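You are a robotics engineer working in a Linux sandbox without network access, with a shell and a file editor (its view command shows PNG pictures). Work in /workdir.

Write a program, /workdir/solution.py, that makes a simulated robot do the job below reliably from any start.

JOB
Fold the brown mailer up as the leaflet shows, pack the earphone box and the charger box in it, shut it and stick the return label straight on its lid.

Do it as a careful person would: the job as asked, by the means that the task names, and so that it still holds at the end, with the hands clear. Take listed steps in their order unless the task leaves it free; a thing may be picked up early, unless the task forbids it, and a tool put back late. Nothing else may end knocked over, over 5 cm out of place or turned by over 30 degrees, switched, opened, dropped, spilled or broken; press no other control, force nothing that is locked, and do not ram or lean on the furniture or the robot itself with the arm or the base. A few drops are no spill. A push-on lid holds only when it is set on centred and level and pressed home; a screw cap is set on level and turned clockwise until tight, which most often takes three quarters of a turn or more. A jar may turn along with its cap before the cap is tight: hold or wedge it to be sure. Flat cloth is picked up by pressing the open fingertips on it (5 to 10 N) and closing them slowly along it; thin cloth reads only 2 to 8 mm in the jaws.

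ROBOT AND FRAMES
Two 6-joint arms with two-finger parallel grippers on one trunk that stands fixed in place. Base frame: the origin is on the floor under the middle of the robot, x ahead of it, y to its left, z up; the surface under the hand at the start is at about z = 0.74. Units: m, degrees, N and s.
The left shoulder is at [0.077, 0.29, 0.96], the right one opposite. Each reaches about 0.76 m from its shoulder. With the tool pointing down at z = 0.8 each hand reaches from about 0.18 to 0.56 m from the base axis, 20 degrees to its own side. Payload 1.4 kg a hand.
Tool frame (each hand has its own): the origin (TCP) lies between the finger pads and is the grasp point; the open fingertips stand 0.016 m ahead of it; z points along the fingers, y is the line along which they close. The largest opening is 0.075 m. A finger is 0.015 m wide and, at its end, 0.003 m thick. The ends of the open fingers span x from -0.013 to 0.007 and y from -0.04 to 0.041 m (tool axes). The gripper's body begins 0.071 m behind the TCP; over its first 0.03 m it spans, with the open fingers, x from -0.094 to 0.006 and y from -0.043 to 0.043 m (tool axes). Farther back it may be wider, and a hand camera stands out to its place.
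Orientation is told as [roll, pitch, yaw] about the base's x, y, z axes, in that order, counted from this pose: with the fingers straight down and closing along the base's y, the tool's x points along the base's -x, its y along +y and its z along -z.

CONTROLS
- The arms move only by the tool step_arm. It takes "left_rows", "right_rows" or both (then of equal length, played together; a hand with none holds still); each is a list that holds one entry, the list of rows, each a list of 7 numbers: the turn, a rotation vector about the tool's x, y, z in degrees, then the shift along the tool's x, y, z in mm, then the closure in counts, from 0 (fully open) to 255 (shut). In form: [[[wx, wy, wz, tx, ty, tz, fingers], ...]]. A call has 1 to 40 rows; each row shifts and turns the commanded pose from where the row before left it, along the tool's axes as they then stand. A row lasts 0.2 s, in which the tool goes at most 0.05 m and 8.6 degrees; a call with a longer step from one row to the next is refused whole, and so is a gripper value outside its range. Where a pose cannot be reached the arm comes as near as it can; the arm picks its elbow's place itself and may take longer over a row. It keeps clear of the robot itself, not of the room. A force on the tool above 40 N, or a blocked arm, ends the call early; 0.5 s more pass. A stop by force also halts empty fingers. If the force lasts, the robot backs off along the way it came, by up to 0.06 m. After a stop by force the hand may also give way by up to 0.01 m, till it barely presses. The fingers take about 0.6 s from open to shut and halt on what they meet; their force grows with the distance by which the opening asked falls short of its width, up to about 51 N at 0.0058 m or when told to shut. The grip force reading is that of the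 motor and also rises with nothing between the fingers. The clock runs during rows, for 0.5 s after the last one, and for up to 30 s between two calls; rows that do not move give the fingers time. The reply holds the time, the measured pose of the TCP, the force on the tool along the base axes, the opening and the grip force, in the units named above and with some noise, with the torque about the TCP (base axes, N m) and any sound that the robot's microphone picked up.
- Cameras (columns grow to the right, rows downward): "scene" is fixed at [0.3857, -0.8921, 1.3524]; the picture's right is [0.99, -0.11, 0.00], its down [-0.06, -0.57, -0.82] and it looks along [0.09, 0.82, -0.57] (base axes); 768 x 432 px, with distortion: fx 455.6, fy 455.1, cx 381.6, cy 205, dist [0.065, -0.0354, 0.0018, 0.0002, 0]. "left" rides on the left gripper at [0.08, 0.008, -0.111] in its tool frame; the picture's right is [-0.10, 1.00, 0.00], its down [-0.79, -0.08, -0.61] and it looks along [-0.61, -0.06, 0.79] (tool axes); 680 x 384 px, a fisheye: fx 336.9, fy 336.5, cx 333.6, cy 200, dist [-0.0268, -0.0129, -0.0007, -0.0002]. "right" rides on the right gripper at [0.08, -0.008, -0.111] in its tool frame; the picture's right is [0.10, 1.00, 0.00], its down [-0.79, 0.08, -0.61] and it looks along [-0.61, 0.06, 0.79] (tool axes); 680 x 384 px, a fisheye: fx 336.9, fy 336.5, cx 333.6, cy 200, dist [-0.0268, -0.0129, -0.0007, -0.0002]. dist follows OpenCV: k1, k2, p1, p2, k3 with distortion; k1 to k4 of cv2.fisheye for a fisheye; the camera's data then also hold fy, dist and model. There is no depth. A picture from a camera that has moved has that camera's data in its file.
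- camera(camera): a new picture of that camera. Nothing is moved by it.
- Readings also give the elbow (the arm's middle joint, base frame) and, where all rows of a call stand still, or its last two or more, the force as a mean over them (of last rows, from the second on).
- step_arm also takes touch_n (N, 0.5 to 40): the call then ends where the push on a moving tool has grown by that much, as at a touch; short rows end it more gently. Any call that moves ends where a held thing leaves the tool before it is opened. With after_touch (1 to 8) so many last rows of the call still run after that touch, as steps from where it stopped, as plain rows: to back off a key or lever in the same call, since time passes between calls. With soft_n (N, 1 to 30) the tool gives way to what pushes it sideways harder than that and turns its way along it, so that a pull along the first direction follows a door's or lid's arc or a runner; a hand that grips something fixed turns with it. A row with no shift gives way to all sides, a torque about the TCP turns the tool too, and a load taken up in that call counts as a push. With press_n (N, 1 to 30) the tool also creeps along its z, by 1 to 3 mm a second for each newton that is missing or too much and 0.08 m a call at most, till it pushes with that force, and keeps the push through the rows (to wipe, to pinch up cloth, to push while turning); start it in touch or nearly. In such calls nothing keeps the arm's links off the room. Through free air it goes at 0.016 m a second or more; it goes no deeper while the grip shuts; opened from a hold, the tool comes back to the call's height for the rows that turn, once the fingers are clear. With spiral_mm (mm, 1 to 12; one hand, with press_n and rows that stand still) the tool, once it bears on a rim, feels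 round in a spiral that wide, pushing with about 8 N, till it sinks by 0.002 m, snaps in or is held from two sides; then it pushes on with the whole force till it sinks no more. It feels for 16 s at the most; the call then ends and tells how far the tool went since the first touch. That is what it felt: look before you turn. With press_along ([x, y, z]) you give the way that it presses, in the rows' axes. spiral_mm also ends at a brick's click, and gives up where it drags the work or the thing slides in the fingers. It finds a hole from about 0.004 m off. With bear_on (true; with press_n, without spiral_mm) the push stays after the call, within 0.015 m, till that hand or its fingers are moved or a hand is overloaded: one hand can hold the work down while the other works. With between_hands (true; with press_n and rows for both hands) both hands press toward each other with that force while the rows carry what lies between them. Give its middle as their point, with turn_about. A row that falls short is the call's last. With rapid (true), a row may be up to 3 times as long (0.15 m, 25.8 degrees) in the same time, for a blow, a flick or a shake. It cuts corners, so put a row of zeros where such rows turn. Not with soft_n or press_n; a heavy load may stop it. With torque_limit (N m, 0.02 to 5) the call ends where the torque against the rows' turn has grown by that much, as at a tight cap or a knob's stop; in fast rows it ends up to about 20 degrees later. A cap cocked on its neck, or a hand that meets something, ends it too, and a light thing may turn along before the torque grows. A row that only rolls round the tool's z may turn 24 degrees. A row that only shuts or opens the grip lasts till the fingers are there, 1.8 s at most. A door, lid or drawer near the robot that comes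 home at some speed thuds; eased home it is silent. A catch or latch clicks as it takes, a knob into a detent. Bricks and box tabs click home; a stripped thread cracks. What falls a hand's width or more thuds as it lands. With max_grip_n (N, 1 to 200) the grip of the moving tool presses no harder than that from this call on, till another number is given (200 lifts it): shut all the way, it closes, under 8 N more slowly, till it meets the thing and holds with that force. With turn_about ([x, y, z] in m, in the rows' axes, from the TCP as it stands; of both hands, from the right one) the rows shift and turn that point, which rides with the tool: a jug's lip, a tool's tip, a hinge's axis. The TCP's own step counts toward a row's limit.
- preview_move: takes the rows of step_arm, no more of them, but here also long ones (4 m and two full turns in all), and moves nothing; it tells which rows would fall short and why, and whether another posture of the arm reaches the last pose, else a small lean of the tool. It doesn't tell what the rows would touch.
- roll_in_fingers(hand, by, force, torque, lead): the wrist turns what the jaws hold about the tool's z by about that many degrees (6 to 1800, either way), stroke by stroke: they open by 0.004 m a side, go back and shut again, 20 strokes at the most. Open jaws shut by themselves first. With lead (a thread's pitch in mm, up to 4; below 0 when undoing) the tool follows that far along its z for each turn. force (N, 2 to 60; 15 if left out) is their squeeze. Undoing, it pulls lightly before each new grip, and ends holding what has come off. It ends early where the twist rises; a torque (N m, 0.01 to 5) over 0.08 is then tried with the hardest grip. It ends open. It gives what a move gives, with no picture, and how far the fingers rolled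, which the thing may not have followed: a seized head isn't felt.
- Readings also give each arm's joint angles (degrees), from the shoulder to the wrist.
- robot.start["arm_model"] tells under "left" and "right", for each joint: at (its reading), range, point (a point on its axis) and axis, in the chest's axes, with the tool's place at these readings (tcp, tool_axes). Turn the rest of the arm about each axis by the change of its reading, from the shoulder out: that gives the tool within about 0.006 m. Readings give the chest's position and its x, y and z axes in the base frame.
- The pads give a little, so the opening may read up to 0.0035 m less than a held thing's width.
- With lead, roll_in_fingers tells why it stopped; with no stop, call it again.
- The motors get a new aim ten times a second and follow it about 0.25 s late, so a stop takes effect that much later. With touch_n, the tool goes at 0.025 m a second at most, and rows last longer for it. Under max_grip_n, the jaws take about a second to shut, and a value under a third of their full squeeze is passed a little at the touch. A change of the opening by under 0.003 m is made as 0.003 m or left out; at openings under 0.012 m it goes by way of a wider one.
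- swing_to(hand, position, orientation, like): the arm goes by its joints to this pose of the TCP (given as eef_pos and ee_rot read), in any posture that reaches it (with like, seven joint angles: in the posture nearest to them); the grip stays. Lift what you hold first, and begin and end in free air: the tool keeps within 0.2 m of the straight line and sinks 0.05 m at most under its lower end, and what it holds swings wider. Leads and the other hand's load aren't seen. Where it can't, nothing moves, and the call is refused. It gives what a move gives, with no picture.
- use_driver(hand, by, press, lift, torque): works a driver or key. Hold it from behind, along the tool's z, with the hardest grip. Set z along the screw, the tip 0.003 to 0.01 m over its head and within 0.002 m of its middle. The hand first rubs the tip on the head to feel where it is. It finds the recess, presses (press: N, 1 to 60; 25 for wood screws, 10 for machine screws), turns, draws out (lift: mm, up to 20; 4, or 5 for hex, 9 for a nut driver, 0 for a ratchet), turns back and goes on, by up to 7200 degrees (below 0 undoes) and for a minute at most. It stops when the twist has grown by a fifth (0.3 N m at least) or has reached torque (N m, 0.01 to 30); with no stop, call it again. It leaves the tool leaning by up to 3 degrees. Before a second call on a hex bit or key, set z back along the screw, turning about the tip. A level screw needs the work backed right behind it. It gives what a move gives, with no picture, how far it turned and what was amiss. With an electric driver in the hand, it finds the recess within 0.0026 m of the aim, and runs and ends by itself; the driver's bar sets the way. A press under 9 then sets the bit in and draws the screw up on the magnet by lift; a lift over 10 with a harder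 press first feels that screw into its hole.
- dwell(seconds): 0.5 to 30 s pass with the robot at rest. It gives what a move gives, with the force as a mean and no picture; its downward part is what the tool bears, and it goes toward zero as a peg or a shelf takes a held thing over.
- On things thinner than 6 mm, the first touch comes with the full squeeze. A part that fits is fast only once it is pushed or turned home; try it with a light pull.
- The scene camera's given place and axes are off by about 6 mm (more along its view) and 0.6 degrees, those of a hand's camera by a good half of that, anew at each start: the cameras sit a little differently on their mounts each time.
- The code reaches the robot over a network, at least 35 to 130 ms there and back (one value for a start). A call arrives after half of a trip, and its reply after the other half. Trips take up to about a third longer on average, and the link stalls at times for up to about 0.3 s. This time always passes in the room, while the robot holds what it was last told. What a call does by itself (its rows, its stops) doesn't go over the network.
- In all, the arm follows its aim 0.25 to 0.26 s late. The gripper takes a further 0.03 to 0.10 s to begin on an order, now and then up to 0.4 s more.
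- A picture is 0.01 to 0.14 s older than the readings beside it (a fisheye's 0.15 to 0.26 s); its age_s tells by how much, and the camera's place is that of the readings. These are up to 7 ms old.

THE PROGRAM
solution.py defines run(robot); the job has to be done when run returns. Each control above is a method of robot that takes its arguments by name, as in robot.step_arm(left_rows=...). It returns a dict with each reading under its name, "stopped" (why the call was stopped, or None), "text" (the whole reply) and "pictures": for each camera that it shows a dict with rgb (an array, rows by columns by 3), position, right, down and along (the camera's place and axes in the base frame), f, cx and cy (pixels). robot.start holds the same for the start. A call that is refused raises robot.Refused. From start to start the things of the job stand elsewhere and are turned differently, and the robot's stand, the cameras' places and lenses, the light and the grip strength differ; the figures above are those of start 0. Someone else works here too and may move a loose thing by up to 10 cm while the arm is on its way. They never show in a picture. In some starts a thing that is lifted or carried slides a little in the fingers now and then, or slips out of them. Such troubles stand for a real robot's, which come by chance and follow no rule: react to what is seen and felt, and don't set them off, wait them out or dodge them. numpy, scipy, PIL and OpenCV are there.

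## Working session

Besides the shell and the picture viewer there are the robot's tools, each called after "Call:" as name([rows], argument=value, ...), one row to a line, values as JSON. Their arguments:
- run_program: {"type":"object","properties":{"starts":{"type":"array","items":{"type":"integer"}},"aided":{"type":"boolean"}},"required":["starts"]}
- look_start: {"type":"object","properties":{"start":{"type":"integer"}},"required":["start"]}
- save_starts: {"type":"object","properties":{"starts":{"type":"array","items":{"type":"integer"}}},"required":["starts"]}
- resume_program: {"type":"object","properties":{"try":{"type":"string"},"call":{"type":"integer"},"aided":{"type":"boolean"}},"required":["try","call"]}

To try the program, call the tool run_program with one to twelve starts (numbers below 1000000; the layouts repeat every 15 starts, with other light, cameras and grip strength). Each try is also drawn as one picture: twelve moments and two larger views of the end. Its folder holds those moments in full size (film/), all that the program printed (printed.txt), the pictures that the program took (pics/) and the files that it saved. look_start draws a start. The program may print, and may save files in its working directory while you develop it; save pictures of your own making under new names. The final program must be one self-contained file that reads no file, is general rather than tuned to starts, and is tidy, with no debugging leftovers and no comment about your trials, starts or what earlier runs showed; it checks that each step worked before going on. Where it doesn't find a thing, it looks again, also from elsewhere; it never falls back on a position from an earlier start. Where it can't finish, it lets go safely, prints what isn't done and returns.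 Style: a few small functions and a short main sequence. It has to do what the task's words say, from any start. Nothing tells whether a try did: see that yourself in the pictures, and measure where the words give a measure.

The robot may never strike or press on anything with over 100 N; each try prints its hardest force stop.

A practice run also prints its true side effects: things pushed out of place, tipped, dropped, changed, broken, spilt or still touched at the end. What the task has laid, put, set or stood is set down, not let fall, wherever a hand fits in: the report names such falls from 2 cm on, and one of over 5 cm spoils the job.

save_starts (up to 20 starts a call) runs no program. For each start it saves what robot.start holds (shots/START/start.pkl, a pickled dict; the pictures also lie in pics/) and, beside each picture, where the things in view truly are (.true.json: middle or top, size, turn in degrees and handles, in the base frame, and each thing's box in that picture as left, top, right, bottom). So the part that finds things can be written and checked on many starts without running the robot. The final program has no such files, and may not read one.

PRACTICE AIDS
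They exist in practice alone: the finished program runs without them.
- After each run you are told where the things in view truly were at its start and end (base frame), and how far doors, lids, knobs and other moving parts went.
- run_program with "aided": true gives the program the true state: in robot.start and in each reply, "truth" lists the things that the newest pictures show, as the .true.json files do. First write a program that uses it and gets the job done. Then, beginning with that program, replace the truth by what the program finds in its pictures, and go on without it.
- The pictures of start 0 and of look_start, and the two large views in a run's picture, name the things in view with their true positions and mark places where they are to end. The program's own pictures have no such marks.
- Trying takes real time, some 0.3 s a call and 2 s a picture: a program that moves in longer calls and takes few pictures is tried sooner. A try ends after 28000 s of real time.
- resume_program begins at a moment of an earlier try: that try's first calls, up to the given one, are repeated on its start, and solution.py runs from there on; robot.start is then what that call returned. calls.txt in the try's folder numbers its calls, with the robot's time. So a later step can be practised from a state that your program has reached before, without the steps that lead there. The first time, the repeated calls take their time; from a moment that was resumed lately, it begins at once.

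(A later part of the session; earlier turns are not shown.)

```bash
cd /workdir && cat ops.py
```

```text
from plan import *

# ---------------------------------------------------------------- front wall, back wall and ears
HOLDS = {'left': (205, 35, 26), 'right': (150, 30, 14)}
PRIES = {'back': ((111, 120.5), 1, 64, 26, 8, 3.1), 'front': ((45, -123), -1, 66.5, 21, 3.5, 3.8)}
EARS = {'front': ((-55, 75, 28, -16), (-25, 75, 28, -22), (-6, 75, 28, -26), (20, 75, 35, -24), (50, 75, 44, -16),
                  (80, 60, 44, 16), (105, 60, 44, 18), (130, 60, 42, 24), (158, 60, 35, 24)),
        'back': ((-40, -20, 4, 45), (-10, -20, -10, 48), (20, -30, -10, 48), (50, -40, -8, 42),
                 (80, -45, -5, 40), (105, -45, 0, 40), (130, -45, 6, 40), (158, -45, 8, 40))}


def on_side(hand, z, force=0):
    """The waypoint of both open fingertips on the blank's flat side."""
    x, pitch, _ = HOLDS[hand.side]
    return hand.at(x, 0, z, 90, pitch, push=(0, 0, -force))


def hold(job, hand):
    """Presses the blank to the table, unless the hand does so already."""
    if not hand.push.any():
        may_tip = job.again and job.angles.get('back', 0) < 50
        job.sight(hand, on_side(hand, 90), loose={'base': (0, 18), 'back': (0, 18)} if may_tip else None, grip=OPEN)
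        job.go(hand, *[on_side(hand, z, f) for z, f in ((25, 0), (14, 0), (9, 0), (5, 0), (3, 1), (3, 2), (3, 4), (3, HOLDS[hand.side][2]))], speed=20, give=.135)
        job.angles['back'] = job.angles.get('back', 0) + job.angles.pop('base', 0)


def let_go(job, hand, rise=70):
    job.go(hand, hand.shifted(0, 0, 0), hand.shifted(0, 0, rise))


def prying(hand, wall, z=0, angle=0, down=0, twist=0, beyond=None):
    """The waypoint of a hand with one fingertip in a wall's crease and the other at its cut edge, or wide open and some mm beyond it."""
    edge, side, width, *_ = PRIES[wall]
    way, span = np.array([0, side, 0]), width if beyond is None else 75
    return hand.at(*((*edge, 3 + z) - way * (span - (beyond or 0))), yaw=90, lean=-side * angle, finger=-side * span / 2,
                   push=(0, 0, -down), twist=np.cross(way, (0, 0, twist)))


def grip_wall(job, wall, beyond):
    """Stands the fingers astride a flat wall, shares the push between them and grips; gives the hand's dip and its push."""
    def at(z=0, **how):
        return prying(hand, wall, z, -dip, **how)

    hand, (_, side, width, press, _, dip) = job.right, PRIES[wall]
    job.sight(hand, at(105, beyond=beyond), at(45, beyond=beyond), grip=OPEN)
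    job.go(hand, at(12, beyond=beyond))
    job.look(hand, reaches=(8, 5, 4, 4))
    while press > 13 and hand.room(hand.bent(*at(down=press, twist=-.2))) < -4:
        press -= 2
    job.go(hand, *[at(z, down=f, twist=t, beyond=beyond) for z, f, t in ((8, 0, 0), (5, 0, 0), (2, 0, 0), (0, 2, -.07), (0, 4, -.2))])
    job.go(hand, *[at(down=4, twist=-.2)] * 2, grip=counts(width), max_grip_n=200)
    for _ in range(4):
        job.go(hand, *[at(down=press, twist=-.2)] * 2)
        on_edge = side * hand.box[:3, 0] @ hand.torque / (press * width * MM / 2) + .4
        job.note('dip %.1f on edge %.2f' % (dip, on_edge - .4), press, hand.tip(side * width / 2), hand.tip(-side * width / 2), hand.box[:3, :3].T @ hand.force)  #dev
        if abs(on_edge) < .35:
            break
        dip -= .4 * on_edge
    job.go(hand, hand.stay(), hand.stay(), grip=SHUT, max_grip_n=min(12, .6 * press))
    job.tell(hand, 'edge', side * hand.opening * 500)  #dev
    return dip, press


def is_up(job, wall):
    job.sight(job.right, job.right.at(130, 0, 110, 70, 20), loose={wall: (16, 2, 45, 80) if job.again else (16, 2)})
    return job.angles[wall] > 9


def pry(job, wall):
    """Grips a flat wall between its crease and its edge and tips the hand over, till the wall stays clear of the table."""
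    def at(z=0, angle=0, **how):
        return prying(hand, wall, z, angle - dip, **how)

    hand, (_, side, width, _, beyond, _) = job.right, PRIES[wall]
    hold(job, job.left)
    if job.again and is_up(job, wall):
        return
    for _ in range(3):
        dip, press = grip_wall(job, wall, beyond)
        short, light = width - hand.opening / MM, min(press, 18)
        if short > 7:
            beyond += 2.5 if short > 14 else -2.5
            job.go(hand, at(), at(), at(40), grip=OPEN)
            continue
        job.go(hand, *[at(0, a, down=np.interp(a, [10, 35], [press, light]), twist=.33 * min(1, a / 15)) for a in range(5, 51, 5)], spin=6)
        job.tell(hand, 'top', side * hand.opening * 500)  #dev
        job.go(hand, *[at(0, a, down=light, twist=.33 * (a - 28) / 25) for a in range(48, 27, -5)], spin=6)
        job.go(hand, at(0, 28, down=9), grip=counts(width + 5))
        job.go(hand, at(0, 28), at(60, 23))
        if is_up(job, wall):
            return
    raise Failed(f'the {wall} wall does not come up')


def on_wall(hand, wall, angle, load=0., out=0., down=0, pitch=16):
    """The waypoint of a finger that hooks a wall (the back wall by a wing, first with this pitch) and pushes it over the base."""
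    u, n = arc(angle)
    if wall == 'back':
        way, rim, r, slope, bite = 1, 164, np.interp(angle, [90, 110, 130], [144, 105, 57]), 90 + np.interp(angle, [25, 90, 120], [pitch, pitch / 2 - 8, 0]), 2 + pitch / 13
        x, turned = np.interp(angle, [90, 115], [90, 45]), dict(pitch=slope - 90, lean=np.interp(angle, [60, 120, 140], [28, 38, 25]))
    else:
        way, rim, r, slope, bite = -1, 67, np.interp(angle, [15, 40, 85, 110, 140], [54, 50, 50, 57, 59.5]), 90, 4
        x, turned = -20, dict(yaw=90, pitch=15, finger=-37.5)
    y, z = (56.5, 1.5) + rim * u - (rim - r) * arc(max(angle, slope))[0] - np.interp(angle, [40, 90], [0, 2]) * n + (out, 0)
    force = load * .26 / (r * MM) * n - np.interp(angle, [45, 90], [bite, 0]) * u * (out == 0) - (.2 * down, down)
    return hand.at(x, way * y, z, push=(0, way * force[0], force[1]), **turned)


def fold_wall(job, wall, gap, force, pitch=16):
    """Pushes a wall far over the base, so that it stands about upright when it has sprung back."""
    def at(angle, load=0., **how):
        return on_wall(hand, wall, angle, load, pitch=pitch, **how)

    hand, first, last, rest = job.right, job.angles[wall], 146, 81
    job.go(hand, raised(at(first, out=gap), 35), at(first, out=gap), at(first, out=gap / 2), at(first), at(first), speed=25, max_grip_n=200)
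    job.tell(hand, 'bite', -37.5 * (hand.grip == OPEN))  #dev
    job.go(hand, *[at(a, min(1, (a - first) / (14 + .6 * first))) for a in np.arange(first + 4, last, 6)], at(last, 1), *[at(last, 1, down=10)] * 2, speed=20)
    level = hand.tip()[2]
    job.note('level %.0f' % level)  #dev
    require(level > (24 if wall == 'back' else 15), f'the {wall} wall has slipped off the finger')
    with contextlib.suppress(Stopped):
        for down in range(13, force + 1, 3):
            sunk = level - hand.tip()[2] - .3 * (down - 13)
            require(sunk < 12, f'the finger has slid down the {wall} wall')
            job.go(hand, *[at(last + np.clip(sunk, 0, 9) + 3, 1, down=down)] * 2)
    job.tell(hand, 'over %d %.1f' % (down, sunk), -37.5 * (hand.grip == OPEN)); job.ang('', ('left',))  #dev
    job.go(hand, *[at(a, min(1, (a - rest) / 20), out=.1) for a in np.linspace(last, rest, 8)], at(rest, out=12), raised(at(rest, out=12), 60), speed=25)
    job.angles.update({wall: rest, **{f'{side} {wall} ear': -30 if wall == 'front' else -8 for side in HOLDS}})


def fold_front(job):
    hand = job.right
    pry(job, 'front') if job.again else hold(job, job.left)
    job.sight(hand, hand.at(40, -90, 110, 90, 15), loose={'front': 4}, grip=OPEN)
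    fold_wall(job, 'front', 7, 31)
    job.sight(hand, hand.at(120, -20, 130, 70, 20), loose={'front': (81, 55, 25), 'right front ear': 15, 'left front ear': 15})
    require(job.angles['front'] > 68, 'the front wall does not stand')


def back_stands(job):
    hand = job.right
    job.sight(hand, hand.at(230, 0, 150, 65, 30), hand.at(190, 0, 100, 75, 30), loose={'back': (78, 60, 44, 28, 12), 'lid': 3, 'front': 4})
    return job.angles['back'] > 62


def fold_back(job):
    def hook(pitch):
        return on_wall(hand, 'back', job.angles['back'], out=10, pitch=pitch)

    hand = job.right
    hold(job, job.left)
    if job.again and back_stands(job):
        return
    if job.again and job.angles['back'] < 20:
        pry(job, 'back')
    if job.angles['back'] < 25:
        job.sight(hand, hand.at(120, 50, 130), hand.at(150, 160, 100, 0, 25, 20), loose={'back': 4}, grip=SHUT)
    else:
        job.go(hand, hand.at(230, 0, 150, 65, 30), hand.at(220, 80, 200, 0, 18, 20), grip=SHUT)
    pitch = next((pitch for pitch in (16, 21, 26, 31) if hand.room(raised(hook(pitch), 45)[0]) > 10), 36)
    job.note('hook pitch', pitch)  #dev
    job.go(hand, raised(hook(pitch), 45), max_grip_n=200)
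    if job.angles['back'] < 25:
        job.look(hand, {'back': 4})
    fold_wall(job, 'back', 10, 13, pitch)
    job.go(hand, hand.at(220, 80, 185, 0, 18, 20), speed=38, spin=7)
    require(back_stands(job), 'the back wall does not stand')


def on_ear(hand, end, angle, force=0., out=0, up=0):
    """The waypoint of a fingertip that pushes an ear low down, where its wall is hardly loaded."""
    way, table, (u, n) = (1 if end == 'back' else -1), np.array(EARS[end]), arc(angle)
    x, y = 38 * u - 5 * n
    turned = [np.interp(angle, table[:, 0], column) for column in table.T[1:]]
    return hand.at(90 + x + out, way * (58.5 - y), np.interp(angle, [20, 60], [14, 10]) + up, *turned, push=(force * n[0], -way * force * n[1], 0))


def fold_ears(job, side):
    """Sweeps both ears of a side far in, while the other hand holds the blank."""
    hand, holder = job.hands if side == 'left' else job.hands[::-1]
    if side == 'right':
        shift_for(job, ear_work(job), BEARING, 16)
    hold(job, holder)
    if hand.push.any():
        let_go(job, hand)
    job.sight(hand, hand.at(190, 0, 100, 75, 30), loose={'back': 6, 'front': 4})
    for end in ('back', 'front'):
        def at(angle, force=0., **how):
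            return on_ear(hand, end, angle, force, **how)

        first, aside = EARS[end][0][0], 40 * (end == 'back')
        job.go(hand, at(first, out=10 + aside, up=100 - aside), at(first, out=aside, up=40 - aside / 4), at(first), grip=SHUT, speed=35, spin=7, max_grip_n=200)
        job.go(hand, *[at(a, np.interp(a, [-15, 15], [0, 2])) for a in np.linspace(first, 158, 15)], at(158, 2), spin=6)
        job.ang('ear', (hand.side,))  #dev
        job.go(hand, *[at(a, np.interp(a, [90, 158], [0, 1.8])) for a in (140, 120, 100, 80)], at(80, out=20, up=10), at(80, out=50, up=70), spin=7)
        job.angles[f'{side} {end} ear'] = 80
    ears = {f'{side} {end} ear': (80, 0) for end in EARS}
    job.sight(hand, hand.at(190, 0, 120, 75, 30), loose={'back': (68, 52), 'front': 6, **dict.fromkeys(ears, 8)})
    job.ang('ears', (hand.side,))  #dev


# ---------------------------------------------------------------- side walls

def on_front(hand, wall=90, up=0, down=0):
    """The waypoint of a pinch on the front wall from above."""
    box = hand.box @ pose(p=(0, 0, up * MM)) @ hinged(rx(90 - wall), (0, -56.5, 1.5))
    return hand.at(50, -56.5, 36, 90, 30, push=(0, 0, -down), box=box)


def square_front(job):
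    """Pinches the front wall and sets it upright."""
    hand = job.right
    job.sight(hand, on_front(hand, 85, up=70), loose={'back': 8, 'front': 8}, grip=counts(44))
    wall = job.angles['front']
    job.go(hand, on_front(hand, wall, up=40), on_front(hand, wall), on_front(hand, wall), max_grip_n=200)
    job.go(hand, *[hand.stay()] * 4, grip=SHUT)
    job.go(hand, on_front(hand, wall, down=4), *[on_front(hand, 93, down=6)] * 2, on_front(hand))
    job.go(hand, on_front(hand), on_front(hand), on_front(hand, up=80), grip=counts(44))
    job.angles['front'] = 89


def on_lid(hand, wall=90, out=0, down=0, upright=False):
    """The waypoint of a pinch on the lid from the side."""
    y, z = (56.5, 1.5) + 134 * arc(wall)[0]
    return hand.at(77 + out, y, z + .3 * out, 90, 52, push=(0, 0, -down), roll=0 if upright else wall - 90)


def take_lid(job, hand):
    """Pinches the lid and stands the back wall up by it."""
    job.sight(hand, hand.at(190, 10, 160, 72, 42), on_lid(hand, job.angles['back'], 75, upright=True), loose={'back': 8, 'front': 4}, grip=OPEN)
    wall = job.angles['back']
    job.go(hand, *[on_lid(hand, wall + 3, out, upright=True) for out in (65, 0)], max_grip_n=200)
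    job.go(hand, *[on_lid(hand, a) for a in np.linspace((wall + 84) / 2, 84, 5)], grip=SHUT)
    job.tell(hand, 'pinch')  #dev
    require(hand.opening > MM, 'the lid is not held')
    job.angles['back'] = 84


def rising(hand, outer, bend, load=0., out=0, opening=0):
    """The waypoint of a finger that pushes on the inner wall, for these angles of the side's creases."""
    u, n = arc(outer + bend)
    x, z = (93.3, 1.5) + 70.4 * arc(outer)[0] + 67 * u - 22 * arc(max(outer + bend, 56))[0] - 1.5 * n + (out, 0)
    return hand.at(x, -6, z + out / 8, 0, 35, 45 - .7 * out, -3 - opening / 2, (load * n[0], 0, load * n[1]))


def astride(hand, z, opening, lean=0, inward=0., down=0., out=0):
    """The waypoint of a hand whose outer fingertip lies on the upright side wall."""
    return hand.at(95 + out, -6, z, 0, 35, lean, opening / 2, (-inward, 0, -down))


def tilted(hand, waypoint, tilt, up):
    """The waypoint of a hand that holds the mailer, tilted about the hand's own side and lifted."""
    lifted = pose(p=(0, 0, up * MM)) @ hinged(ry(-hand.sign * tilt), (-hand.sign * 95, 0, 0))
    return hand.box @ lifted @ inv(hand.box) @ waypoint[0], FREE


def raise_side(job, hand, holder, pressed):
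    """Lifts the mailer, to a better spot if need be, sets its side down on a finger and pushes that side upright."""
    job.sight(hand, hand.at(250, -6, 105, 0, 35, 45), loose={'back': 4, hand.side + ' outer': (0, 45) if job.again else 2}, grip=SHUT)
    spot, gain = best_pose(job, side_work(job, hand), job.outline(), BEARING[:4], job.box, BOXES)
    aside = spot @ inv(job.box) if gain > 7 else np.eye(4)
    held, pressed = (aside @ holder.goal, FREE), (aside @ pressed[0], pressed[1])
    job.place(aside @ job.box)
    job.landing = holder, held
    job.move({hand: [rising(hand, 9, 11, out=35)], holder: [tilted(holder, held, 4, 52)]}, speed=15, spin=3, max_grip_n=200)
    job.ang('tilt', (hand.side,))  #dev
    job.go(hand, rising(hand, 9, 11, out=10), *[rising(hand, 9, 11)] * 2)
    job.move({hand: [rising(hand, 9, 11, f) for f in (0, 0, .5, 1, 1.5)], holder: [tilted(holder, held, t, 13 * t) for t in (3, 2, 1, 0)] + [pressed]})
    job.landing = None
    job.go(hand, *[rising(hand, a, 18, 2.2) for a in (15, 24, 33, 42)], speed=20)
    job.tell(hand, 'half', -3); job.ang('', (hand.side,))  #dev
    job.go(hand, *[rising(hand, a, 18, f, opening=width) for a, f, width in (
        (46, 2.3, 25), (50, 2.3, 50), (55, 2.4, 64), (64, 2.4, 64), (73, 2.4, 64), (82, 2.4, 64), (90, 2.4, 64))], speed=20, grip=counts(64))
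    job.go(hand, rising(hand, 91, 32, 3, opening=64), rising(hand, 91, 45, 3, opening=64), astride(hand, 55, 64, 45, 3, 1), speed=14)
< truncated lines 275-470 >
...go(hand, on_wing(hand, -25, up=65), on_wing(hand, -25), on_wing(hand, -5), grip=counts(55), max_grip_n=200)
    job.insist(hand, [on_wing(hand, a, np.interp(a, [0, 20], [1, 4])) for a in (5, 15, 30, 45, 60, 75, 90, 105, 120, 132, 132)], holder)
    job.go(hand, *[fork(hand, 57, 36, 116, (-2, 2, 0), 30)] * 2, grip=counts(30))
    job.relax()
    hand.grip = SHUT
    job.move({hand: [fork(hand, 57, 53, 116, opening=6)] * 4, holder: [holder.stay()]})
    job.tell(hand, 'flat'); job.ang('flat', (hand.side,))  #dev
    require(4 < hand.opening / MM < 8, f'the {hand.side} wing is not folded flat')
    job.angles[hand.side + ' wing'] = 172


def fold_wings(job):
    left, right = job.hands
    hold_lid(job, left)
    come_beside(job, right, 30, 150, {'flap': 6})
    fold_wing(job, right, left)
    job.go(left, fork(left, 58, 36, 116, opening=40), fork(left, 150, 36, 125, opening=40), grip=counts(40))
    come_beside(job, left, 30, 150, {})
    fold_wing(job, left, right)
    for hand in (right, left):
        job.go(hand, *[fork(hand, 57, 36, 116, opening=30)] * 2, grip=counts(30), max_grip_n=200)
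        job.go(hand, *[on_wing(hand, a) for a in (132, 120, 105, 90, 75)], fork(hand, 140, 15, 125), grip=counts(55), speed=12)
        job.angles[hand.side + ' wing'] = 100


def on_corner(hand, lid, flap, spare=0, down=0, up=0):
    """The waypoint and the opening of a hand with one fingertip on the flap and one on the lid's back, or spare mm short of it."""
    (u, n), (v, m), roll = arc(lid), arc(lid + flap), max(-8, lid + flap / 2 - 90)
    front = 110 * u + 34 * v - 1.5 * m
    opening = (front @ n + 1.5) / np.cos(np.radians(roll - lid)) + spare
    return hand.at(8, 56.5 - front[1], 68.5 + front[0] + up, 90, 20, finger=-opening / 2, push=(0, 0, -down), roll=roll), opening


def on_top(hand, lid, down=0, roll=0, opening=60):
    """The waypoint of the rear fingertip on the lid."""
    u, n = arc(lid)
    up, forward = 77 * u - 1.5 * n
    return hand.at(8, 56.5 - forward, 68.5 + up, 90, 20, finger=opening / 2, push=(0, 0, -down), roll=roll)


def lead_flap(job):
    """Pushes the flap down on the wings, and tips the lid over with both between the fingers till the flap is behind the front wall."""
    watcher, hand = job.hands
    job.sight(hand, hand.at(*VANTAGE), loose={'lid': 3, 'flap': 4}, grip=counts(50))
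    job.go(hand, hand.at(150, 20, 200, 90, 50), hand.at(100, 20, 230, 90, 40), hand.at(30, 50, 240, 90, 20), max_grip_n=200)
    job.look(hand, {'lid': 3, 'flap': 3})
    start, rest = job.angles['lid'], job.angles['flap']

    def press(lid, flap, **how):
        lid = max(start, lid)
        return on_corner(hand, lid, flap, 50 - on_corner(hand, lid, flap)[1], **how)[0]

    def tip_over(lids):
        for lid in lids:
            waypoint, opening = on_corner(hand, max(start, lid), 115, down=np.interp(lid, [14, 45], [6, 3.5]))
            job.go(hand, waypoint, waypoint, grip=counts(opening))
            job.tell(hand, 'corner %.0f' % lid, -opening / 2); job.ang('', ('left',))  #dev

    job.go(hand, *[press(0, rest, up=up) for up in (35, 10, 3)])
    job.go(hand, *[press(a, b, down=f) for a, b, f in ((0, rest, .5), (3, 80, 2.5), (5, 92, 4), (6, 102, 5), (7, 110, 6), (7, 110, 6))], speed=8)
    tip_over((8, 17, 26, 36, 46))
    job.angles.update(lid=max(start, 46), flap=112)
    require(job.watch(watcher, {'lid': 8, 'flap': 8}) and job.angles['flap'] > 104, 'the flap is not held in')
    tip_over(np.array([54, 61, 68]) + np.clip(46 - job.angles['lid'], -5, 12))
    job.go(hand, on_top(hand, 70, 4, 22, 44), grip=counts(44))
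    job.go(hand, on_top(hand, 72, 4, 8, 52), grip=counts(52))
    job.angles.update(lid=72, flap=100)


def shut_lid(job):
    """Leads the flap in and presses the lid home."""
    watcher, hand = job.hands
    job.angles['flap'] = min(job.angles['flap'], 72)
    job.sight(watcher, watcher.at(*VANTAGE), loose={'lid': (0, 20, 40, 60, 80) if job.again else 3, 'flap': 4}, grip=OPEN)
    if job.angles['lid'] < 62:
        lead_flap(job)
    else:
        job.sight(hand, hand.at(150, 20, 180, 90, 40), loose={'lid': 3}, grip=counts(60))
        job.go(hand, *[raised(on_top(hand, job.angles['lid']), up) for up in (60, 20, 5)])
    job.ang('pushed', ('left',))  #dev
    job.go(hand, *[on_top(hand, lid, down) for lid, down in ((76, 4), (82, 5), (87, 7), (90, 10), (90, 14), (90, 14))], grip=counts(60), speed=12)
    job.tell(hand, 'home', 30)  #dev
    home = hand.tip(30)[2] < 74
    let_go(job, hand)
    job.angles.update({'flap': 88, 'left wing': 90, 'right wing': 90})
    job.sight(hand, hand.at(170, 0, 150, 80, 40), loose={'lid': (91, 72, 54, 36)})
    job.ang('shut', ('left',))  #dev
    require(home and job.angles['lid'] > 78, 'the lid does not stay shut')
    job.angles['lid'] = 91


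# ---------------------------------------------------------------- the label
PEELING = ((-32, 85), (-36, 100), (-40, 120), (-45, 145), (-60, 175))
LAYING = ((-20, 130), (-22, 115), (-26, 100), (-30, 85), (-30, 78), (-30, 78))
TOUCH = ((76, 0), (73, 0), (70, 0), (70, 1), (70, 2), (70, 3.5))
RELEASE = ((0, -19, 10, [(79, 0)] * 2), (-3, -19, 18, [(78, 0), *TOUCH]), *((-8, -29 + opening / 3, opening, [(70, 4)] * 2) for opening in (32, 45, 52)))
DABS = ((-14, 7), (14, 7), (14, 21), (-14, 21), (-14, 35), (14, 35), (14, -7), (-14, -7), (-14, -21), (14, -21), (14, -35), (-14, -35))


def on_label(grasp, place, pitch, y, z, down=0, opening=0):
    """The waypoint of a pinch on the label's near end; with an opening, that of the finger on its printed face.

    The grasp is the hand, the side on which its camera lies, and its slant in the plane of the label."""
    hand, side, slant = grasp
    return hand.at(6 * side, y, z, 90 * side, slant * side, -pitch * side, side * opening / 2, (0, 0, -down), box=place)


def label_spot(hand):
    return hand.box @ pose(p=(.02, .002, 0))


def label_grasp(job):
    """The grasp and the pitch that best reach both the label and the lid."""
    def cost(option):
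        (hand, _, slant), pitch = grasp, _ = option
        taking = np.array([on_label(grasp, job.site.things['label'], pitch, *p)[0] for p in ((-70, 140), (-55, 75), (-29, 75), *PEELING)])
        laying = np.array([on_label(grasp, label_spot(hand), *p)[0] for p in ((45, -20, 185), (45, -30, 78), (-8, -30, 70), (-8, -13, 110))])
        points = spread(taking, hand_points(30))
        clear = np.minimum(job.site.clearance(points, feeder=False), outside(job.box, points, *STANDING[0]))
        return lack(hand.room(taking), 14) + lack(hand.room(laying), 14) + lack(clear.ravel(), 15) + abs(pitch - 55) + slant

    best = min([((hand, side, slant), pitch) for hand in job.hands[::-1] for side in (1, -1) for slant in (0, 12, 24) for pitch in (35, 45, 55, 65)], key=cost)
    job.note('label grasp', best[0][0].side, best[0][1:], best[1], 'cost %.0f' % cost(best) ** .5)  #dev
    return best


def take_label(job):
    """Pinches the label's free end and peels it off the feeder."""
    def at(y, z):
        return on_label(job.grasp, job.site.things['label'], pitch, y, z)

    job.grasp, pitch = label_grasp(job)
    hand = job.grasp[0]
    job.move({h: [raised(h.stay(), 50), h.home() if h is hand else h.home(.47)] for h in job.hands}, **FAST)
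    job.go(hand, at(-90, 200), at(-70, 140), grip=counts(30), max_grip_n=200, **FAST)
    if find_again(job, hand, 'label') is None:
        job.go(hand, raised(hand.stay(), 60), hand.home(), **FAST)
        search(job, 'label')
        raise Failed('the label has moved')
    job.go(hand, at(-62, 85), at(-55, 75), speed=15)
    job.insist(hand, [at(y, 75) for y in (-55, -55, -42, -29, -29)], speed=8)
    job.tell(hand, 'at label'); job.note(apply(inv(job.site.things['label']) @ hand.now, (0, 0, .016)) / MM)  #dev
    job.go(hand, *[at(-29, 75)] * 4, grip=SHUT, max_grip_n=15)
    job.relax()
    job.go(hand, *[at(y, z) for y, z in PEELING], speed=8)
    require(find_again(job, hand, 'label') is None, 'the label has stayed on the feeder')


def stick_label(job):
    """Lays the label on the lid, and pins it with one finger while the other lets go of its glue."""
    def at(*how):
        return on_label(job.grasp, label_spot(hand), *how)

    hand = job.grasp[0]
    if job.again and find_stuck(job, hand)[0] > .4:
        return
    job.go(hand, at(45, -20, 185), grip=SHUT, speed=20)
    job.sight(hand, at(45, -20, 150))
    job.go(hand, *[at(45, y, z) for y, z in LAYING], speed=8)
    job.go(hand, *[at(*how) for how in ((25, -26, 79), (10, -23, 80), (3, -22, 80))], speed=8, spin=4)
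    job.tell(hand, 'pinned'); job.ang('pinned', (hand.side,)); job.note(job.whereis('label'), job.where())  #dev
    for pitch, y, opening, lowering in RELEASE:
        with contextlib.suppress(Stopped):
            job.go(hand, *[at(pitch, y, z, down, opening) for z, down in lowering], grip=counts(opening), max_grip_n=200)
        job.tell(hand, 'release')  #dev
    job.go(hand, *[at(-8, -13, z, 0, 52) for z in (70, 110)], speed=15)


def find_stuck(job, hand):
    """The score and the pose of the label on the lid."""
    job.sight(hand, hand.lifted(150), hand.at(90, 0, 150, 90, 20), grip=OPEN)
    picture, middle = job.view(hand), hand.box[:2, 3]
    score, seen = find({**picture, 'pose': pose(p=(0, 0, 6 * MM)) @ picture['pose']}, 'stuck label', (middle - .08, middle + .08))
    job.note('stuck %.2f' % score, (inv(hand.box) @ seen)[:2, 3] / MM, '%.1f' % heading(inv(hand.box) @ seen), job.whereis('label'), job.where())  #dev
    return score, inv(hand.box) @ seen


def smooth_label(job):
    """Presses the label down all over, from its middle to its ends, and sees that it lies flat and straight."""
    def at(x, y, z, down=0):
        return hand.at(x0 + x, np.clip(y0 + y, -46, 46), z, 90, 15, push=(0, 0, -down))

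    hand = job.right
    job.go(job.left, job.left.lifted(150), job.left.home(), **FAST)
    score, seen = find_stuck(job, hand)
    require(score > .4, 'the label is not on the lid')
    x0, y0 = seen[:2, 3] / MM
    job.go(hand, *[at(*DABS[0], z) for z in (120, 95, 82)], grip=SHUT, max_grip_n=200)
    for spot in DABS:
        with contextlib.suppress(Stopped):
            job.go(hand, at(*spot, 77), *[at(*spot, z, down) for z, down in (*TOUCH, (70, 5.5), (70, 7), (70, 3), (72, 0), (77, 0))])
    score, seen = find_stuck(job, hand)
    job.go(hand, hand.home(), **FAST)
    require(score > .7 and abs(wrap(heading(seen), 180)) < 8, 'the label does not lie flat and straight')


# ---------------------------------------------------------------- laying the work out
BEARING = np.r_[rectangle(186, 113), [(-205, 37, 0), (-205, -37, 0), (150, 37, 0), (150, -37, 0), (111, 56, 0)]] * MM
CLOSING = on_table(.385, -.06, -98)
SIDE_SPOTS = np.array([(side * x, y, 0) for side in (-1, 1) for x, y in ((215, -10), (190, -10), (155, -30))]) * MM
FLAT_SPOTS = np.array([(0, y, 0) for y in (-90, 0, 90, 180, 265)] + [(side * x, y, 0) for side in (-1, 1) for x, y in ((190, 0), (125, 0), (60, 180), (60, -90))]) * MM


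def wall_work(job):
    """The main waypoints, hand by hand, of folding the front wall and the back wall."""
    left, right = job.hands
    return ([(left, [on_side(left, 90), on_side(left, 3)])]
            + [(right, [prying(right, wall, 45, beyond=6), prying(right, wall, down=14), prying(right, wall, 0, 48)]) for wall in PRIES]
            + [(right, [on_wall(right, wall, 16, out=25 if wall == 'back' else 10, pitch=28)] + [on_wall(right, wall, a) for a in (50, 90, 120, 150)])
               for wall in PRIES])


def ear_work(job):
    """The main waypoints of turning the ears in."""
    return ([(hand, [on_side(hand, 90), on_side(hand, 3)]) for hand in job.hands]
            + [(hand, [on_ear(hand, end, EARS[end][0][0], out=40 * (end == 'back'), up=30)] + [on_ear(hand, end, a) for a, *_ in EARS[end][1::2]])
               for hand in job.hands for end in EARS])


def side_work(job, *hands):
    """The main waypoints of folding these hands' side walls."""
    left, right = job.hands
    holding = (right, [on_front(right, 93), on_lid(right, 84), tilted(right, on_lid(right, 84), 4, 45)]) if left in hands else (left, [astride(left, 32, 9, down=8)])
    return [holding] + [(hand, [rising(hand, 9, 11, out=35), rising(hand, 9, 11), rising(hand, 42, 18), rising(hand, 90, 18, opening=64), astride(hand, 55, 64, 45),
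                                astride(hand, 20, 20), astride(hand, 20, 9, down=11)]) for hand in hands]


def closing_work(job):
    """The main waypoints of packing, shutting and labelling."""
    left, right = job.hands
    return ([(left, [astride(left, 32, 9), astride(left, 110, 24, 10)]),
             (left, [on_box(left, left.box, PACKING, z, 0, x, y) for x in SLOTS.values() for z, y in ((100, -22), (6, 8))]),
             (right, [on_flap(right, -25, out=70)] + [on_flap(right, a) for a in (-25, 55, 134)]),
             (right, [on_corner(right, lid, flap)[0] for lid, flap in ((0, 65), (8, 115), (70, 115))] + [on_top(right, 90)])]
            + [(hand, [fork(hand, 160, 29, 130), on_wing(hand, -25), on_wing(hand, 90), fork(hand, 57, 53, 116, opening=6)]) for hand in job.hands])


def shift_for(job, work, bearing, worth):
    """Slides the mailer by its flat sides to where this work is best done, if that gains enough."""
    target, gain = best_pose(job, work, job.outline(), bearing, job.box, BOXES)
    if gain > worth:
        for hand in job.hands:
            if hand.push.any():
                let_go(job, hand, 100)
            job.go(hand, hand.home(), **FAST)
        slide(job, np.array([blend(job.box, target, t) for t in np.linspace(0, 1, 9)]), SIDE_SPOTS)
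        job.go(job.left, job.left.home(), **FAST)


def clear_way(job, points, mailer):
    """Parks the small boxes that lie in the way of these points."""
    low = points[points[:, 2] < TABLE + .035] * (1, 1, 0) + (0, 0, TABLE)
    for name in sorted(BOXES, key=lambda name: -job.site.things[name][1, 3]):
        gap = job.site.clearance(low, [name], False, False).min()
        job.note('gap', name, round(gap))  #dev
        if gap < 12:
            park(job, name, low, mailer)
    travel(job, job.left.home())


def lay_out(job):
    """Clears the small boxes away and slides the blank to where both hands reach all its creases."""
    walls, sides, base = wall_work(job) + ear_work(job), side_work(job, *job.hands), RIM[np.abs(RIM[:, 1]) < .06][::2]
    first, _ = best_pose(job, walls, RIM[::2], BEARING, on_table(.38, -.18, -92))
    second, _ = best_pose(job, sides, base, BEARING[:4], first)
    third, _ = best_pose(job, closing_work(job), BEARING[:4], BEARING[:4], CLOSING)
    passed = spread(slide_path(job, first), RIM[::2])[2:]
    clear_way(job, np.concatenate([*passed, apply(first, swept(walls)), apply(second, np.r_[swept(sides), base]), apply(third, RIM[OWNER == 0])]), third)
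    job.sight(job.right, job.right.over(apply(job.box, (0, .05, 0)), 170))
    slide(job, slide_path(job, first), FLAT_SPOTS)
```

```bash
cd /workdir && sed -n 270,472p ops.py
```

```text
    job.go(hand, *[rising(hand, a, 18, 2.2) for a in (15, 24, 33, 42)], speed=20)
    job.tell(hand, 'half', -3); job.ang('', (hand.side,))  #dev
    job.go(hand, *[rising(hand, a, 18, f, opening=width) for a, f, width in (
        (46, 2.3, 25), (50, 2.3, 50), (55, 2.4, 64), (64, 2.4, 64), (73, 2.4, 64), (82, 2.4, 64), (90, 2.4, 64))], speed=20, grip=counts(64))
    job.go(hand, rising(hand, 91, 32, 3, opening=64), rising(hand, 91, 45, 3, opening=64), astride(hand, 55, 64, 45, 3, 1), speed=14)
    job.tell(hand, 'span', 32); job.ang('', (hand.side,))  #dev


def raise_rolled_side(job, hand, holder, pressed):
    """Pushes a side upright whose inner wall has been rolled over before."""
    job.go(holder, pressed)
    job.sight(hand, astride(hand, 130, 75, 45, out=70), loose={hand.side + ' outer': (50, 88)}, grip=OPEN)
    job.go(hand, *[astride(hand, z, 75, 60, inward, out=out) for z, out, inward in ((80, 65, 0), (38, 60, 0), (38, 25, 1), (45, 3, 3))], speed=15, max_grip_n=200)
    job.go(hand, astride(hand, 55, 64, 45, 3, 1), grip=counts(64))


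def latch_side(job, hand):
    """Rolls the inner wall over the ears, squeezes the two layers together and drags the tabs down into their slots."""
    names = [f'{hand.side} {name}' for name in ('outer', 'top', 'inner', 'front ear', 'back ear')]
    job.heard, stood = '', job.angles.get(names[0], 0) > 84
    for z, opening, lean, down in ((55, 64, 30, 2.5), (54, 64, 15, 2.5), (50, 58, 4, 2.5), (42, 50, 0, 2.5), (30, 42, 0, 2), (20, 36, 0, 1), (20, 26, 0, 0), (20, 16, 0, -1)):
        job.go(hand, *[astride(hand, z, opening, lean, 1.5 * (z > 25), down)] * 2, grip=counts(opening))
        if opening in (50, 26): job.tell(hand, 'astride', opening / 2); job.ang('', (hand.side,))  #dev
    job.go(hand, *[astride(hand, 22, 9, down=-1)] * 3, grip=SHUT, max_grip_n=200)
    job.tell(hand, 'squeeze', 5); job.ang('', (hand.side,))  #dev
    require(hand.opening > .0065, f'the {hand.side} side has not rolled over')
    job.angles.update(zip(names, (50, 50, 80, 88, 88)))
    job.go(hand, *[astride(hand, 22, 9)] * 3, max_grip_n=9)
    for down in (11.5, 15, 18.5, 22, 24):
        if job.heard.count('click') < 2:
            with contextlib.suppress(Stopped):
                job.go(hand, astride(hand, 20, 9, down=down), give=.17)
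            job.tell(hand, 'press', 5); job.ang('', (hand.side,))  #dev
    job.go(hand, astride(hand, 20, 9))
    require(stood or job.heard.count('click') > 1, f'the {hand.side} tabs have not clicked home')
    job.angles.update(zip(names, (90, 81, 99, 90, 90)))


def grip_side(job, hand):
    """Grips a finished side wall, unless the hand does so already."""
    if hand.grip != SHUT:
        job.sight(hand, hand.at(200, -6, 150, 0, 35, 30), astride(hand, 110, 24, 10), grip=counts(24))
        job.go(hand, astride(hand, 80, 24), astride(hand, 32, 24), astride(hand, 32, 24), speed=20)
        job.go(hand, *[astride(hand, 32, 9)] * 3, grip=SHUT, max_grip_n=200)
    require(5 < hand.opening / MM < 13, 'the side wall is not held')


def leave_side(job, hand):
    z = hand.tip(0, hand.goal)[2]
    job.go(hand, astride(hand, z, 24), astride(hand, z, 24), astride(hand, 110, 24, 10), hand.at(210, -6, 140, 0, 35, 30), grip=counts(24), max_grip_n=200)


def fold_left_side(job):
    left, right = job.hands
    for hand in job.hands:
        if hand.push.any():
            let_go(job, hand, 100)
    job.go(left, left.home(), **FAST)
    if 'left inner' not in job.angles:
        shift_for(job, side_work(job, left, right), BEARING[:4], 8)
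    square_front(job)
    take_lid(job, right)
    (raise_rolled_side if 'left inner' in job.angles else raise_side)(job, left, right, on_lid(right, 84, down=8))
    job.go(right, on_lid(right, 92, down=8))
    latch_side(job, left)
    job.angles['back'] = 89
    job.go(left, astride(left, 20, 16), astride(left, 32, 16), grip=counts(20), max_grip_n=200)
    job.go(left, *[astride(left, 32, 9)] * 3, grip=SHUT)
    job.go(right, on_lid(right, 86))
    job.go(right, on_lid(right, 86), on_lid(right, 86, 75, upright=True), right.at(220, 0, 130, 45, 35, 20), grip=counts(40))


def fold_right_side(job):
    left, right = job.hands
    grip_side(job, left)
    (raise_rolled_side if 'right inner' in job.angles else raise_side)(job, right, left, astride(left, 32, 9, down=8))
    latch_side(job, right)
    job.angles.update(front=89, back=90)
    leave_side(job, right)
    job.go(left, astride(left, 32, 9))


# ---------------------------------------------------------------- packing
SLOTS = {'earphone box': -31, 'charger box': 31}
VANTAGE = (200, 0, 160, 85, 42)


def bring_round(job):
    """Carries the open mailer by its side wall to where it can be packed and shut."""
    left, right = job.hands
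    grip_side(job, left)
    job.sight(right, right.at(*VANTAGE), loose={'lid': 3})
    job.go(right, right.home(), **FAST)
    target, _ = best_pose(job, closing_work(job), job.outline(), BEARING[:4], CLOSING, BOXES)
    here, there = left.stay(), (target @ inv(job.box) @ left.goal, FREE)
    job.landing = left, here
    job.go(left, raised(here, 0), raised(here, 30), raised(there, 30), raised(there, 8), there, speed=15, spin=3, max_grip_n=30)
    job.landing = None
    job.place(target)
    leave_side(job, left)
    job.sight(left, left.at(*VANTAGE), loose={'lid': 3}, grip=OPEN)
    job.closing = target
    require(not strayed(job), 'the mailer has not come round')


def strayed(job):
    return np.linalg.norm(apply(job.box, BEARING[:4]) - apply(job.closing, BEARING[:4]), axis=1).max() > .05


def find_at(job, hand, name, height):
    """The score and the pose of a small box near the fingers whose underside is this many mm over the table."""
    picture, tip = job.view(hand), apply(hand.now, (0, 0, .016))[:2]
    return find({**picture, 'pose': pose(p=(0, 0, -height * MM)) @ picture['pose']}, name, (tip - .1, tip + .1))


def pack(job, name):
    hand, things, x = job.left, job.site.things, SLOTS[name]
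    if strayed(job):
        bring_round(job)
    for _ in range(5):
        ends = np.array([things[name], things[name] @ pose(rz(180))])
        costs = grasp_cost(job, name, ends, PACKING)
        things[name] = ends[costs.argmin()]
        job.note('pack', name, costs ** .5, things[name][:2, 3] / MM, round(heading(things[name])))  #dev
        if costs.min() > HARD:
            park(job, name, np.zeros((0, 3)))
        elif take_box(job, hand, name, PACKING):
            break
    require(job.carried, f'the {name} could not be taken')
    job.go(hand, on_box(hand, things[name], PACKING, 15))
    travel(job, *[on_box(hand, hand.box, PACKING, 100, 0, x, y) for y in (-22, -5)], speed=28)
    job.sight(hand, hand.stay(), loose={'lid': 3})
    slot = hand.box @ pose(p=hand.flip @ (x, 8, 0) * MM)
    score, seen = find_at(job, hand, name, 97)
    slip = inv(hand.now @ inv(on_box(hand, np.eye(4), PACKING, 100)[0])) @ seen
    job.note('in hand', name, '%.2f' % score, slip[:3, 3] / MM, '%.1f' % wrap(heading(slip), 180), job.whereis(name), job.where())  #dev
    require(hand.opening > .03, f'the {name} has slipped out')
    if score > SURE[name]:
        slot = slot @ pose(p=(0, np.clip(-slip[1, 3], -.006, .004), 0))
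    require(set_down(job, hand, name, lambda z, down: on_box(hand, slot, PACKING, z, down), 3), f'the {name} has slipped out')
    score, seen = find_at(job, hand, name, 3)
    middle = (inv(hand.box) @ seen)[:2, 3] / MM
    job.note('packed', name, '%.2f' % score, middle, job.whereis(name), job.where())  #dev
    require(score > .3 and (np.abs(middle) < (70, 45)).all(), f'the {name} does not lie in the mailer')
    job.go(hand, on_box(hand, hand.box, PACKING, 115, 0, x, -20))
    job.done.add(name)


# ---------------------------------------------------------------- shutting

def fork(hand, x, y, z, push=(0, 0, 0), opening=55, yaw=90):
    """The waypoint of the front finger of a hand that reaches in from the side."""
    return hand.at(x, y, z, yaw, 70, finger=-opening / 2, push=push)


def come_beside(job, hand, y, z, loose):
    """Finds the mailer, brings the hand beside its lid, and looks once more from there."""
    job.sight(hand, hand.at(*VANTAGE), loose={'lid': 3, **loose}, grip=counts(55))
    job.go(hand, fork(hand, 165, y, z))
    job.look(hand, dict.fromkeys(['lid', *loose], 3))


def hold_lid(job, hand):
    """Pinches the upright lid from the side, unless the hand does so already."""
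    if hand.grip != SHUT:
        come_beside(job, hand, 29, 135, {})
        job.go(hand, fork(hand, 140, 29, 116), fork(hand, 58, 29, 116), max_grip_n=200)
        job.go(hand, *[fork(hand, 58, 55, 116, opening=3)] * 4, grip=SHUT)
    require(hand.opening > MM, 'the lid is not held')


def on_flap(hand, angle, load=0., out=0):
    u, n = arc(angle)
    up, forward = 49 * u - 3 * n
    return fork(hand, 55 + out, 56.5 - forward + np.interp(angle, [30, 90], [4, 0]), 178.5 + up, (0, -load * (n[1] + .15), load * n[0]))


def fold_flap(job):
    holder, hand = job.hands
    if strayed(job):
        bring_round(job)
    hold_lid(job, holder)
    come_beside(job, hand, 20, 200, {})
    job.go(hand, on_flap(hand, -25, out=70), on_flap(hand, -25), on_flap(hand, -5), max_grip_n=200)
    job.insist(hand, [on_flap(hand, a, np.interp(a, [0, 20], [1, 5])) for a in (5, 15, 25, 40, 55, 70, 85, 100, 113, 125, 134)], holder)
    job.ang('flap', ('right',))  #dev
    job.relax()
    job.move({hand: [on_flap(hand, a, f, out) for a, f, out in ((125, 2, 0), (110, 1, 0), (90, 0, 0), (65, 0, 0), (65, 0, 60))], holder: [holder.stay()]})
    job.sight(hand, fork(hand, 170, 30, 150), loose={'lid': 3, 'flap': (66, 40, 10)})
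    require(job.angles['flap'] > 48, 'the flap does not stay folded')


def on_wing(hand, angle, load=0., up=0):
    u, n = arc(angle)
    x, forward = 42 * u - 3 * n
    return fork(hand, 86 + x, 56.5 - forward + np.interp(angle, [30, 90], [4, 0]), 116 + up, (load * n[0], -load * n[1], 0), yaw=np.interp(angle, [-5, 25], [78, 90]))


def fold_wing(job, hand, holder):
    """Sweeps a wing round and pinches it flat on the lid, so that it stands square when it has sprung back."""
    job.go(hand, on_wing(hand, -25, up=65), on_wing(hand, -25), on_wing(hand, -5), grip=counts(55), max_grip_n=200)
    job.insist(hand, [on_wing(hand, a, np.interp(a, [0, 20], [1, 4])) for a in (5, 15, 30, 45, 60, 75, 90, 105, 120, 132, 132)], holder)
    job.go(hand, *[fork(hand, 57, 36, 116, (-2, 2, 0), 30)] * 2, grip=counts(30))
```

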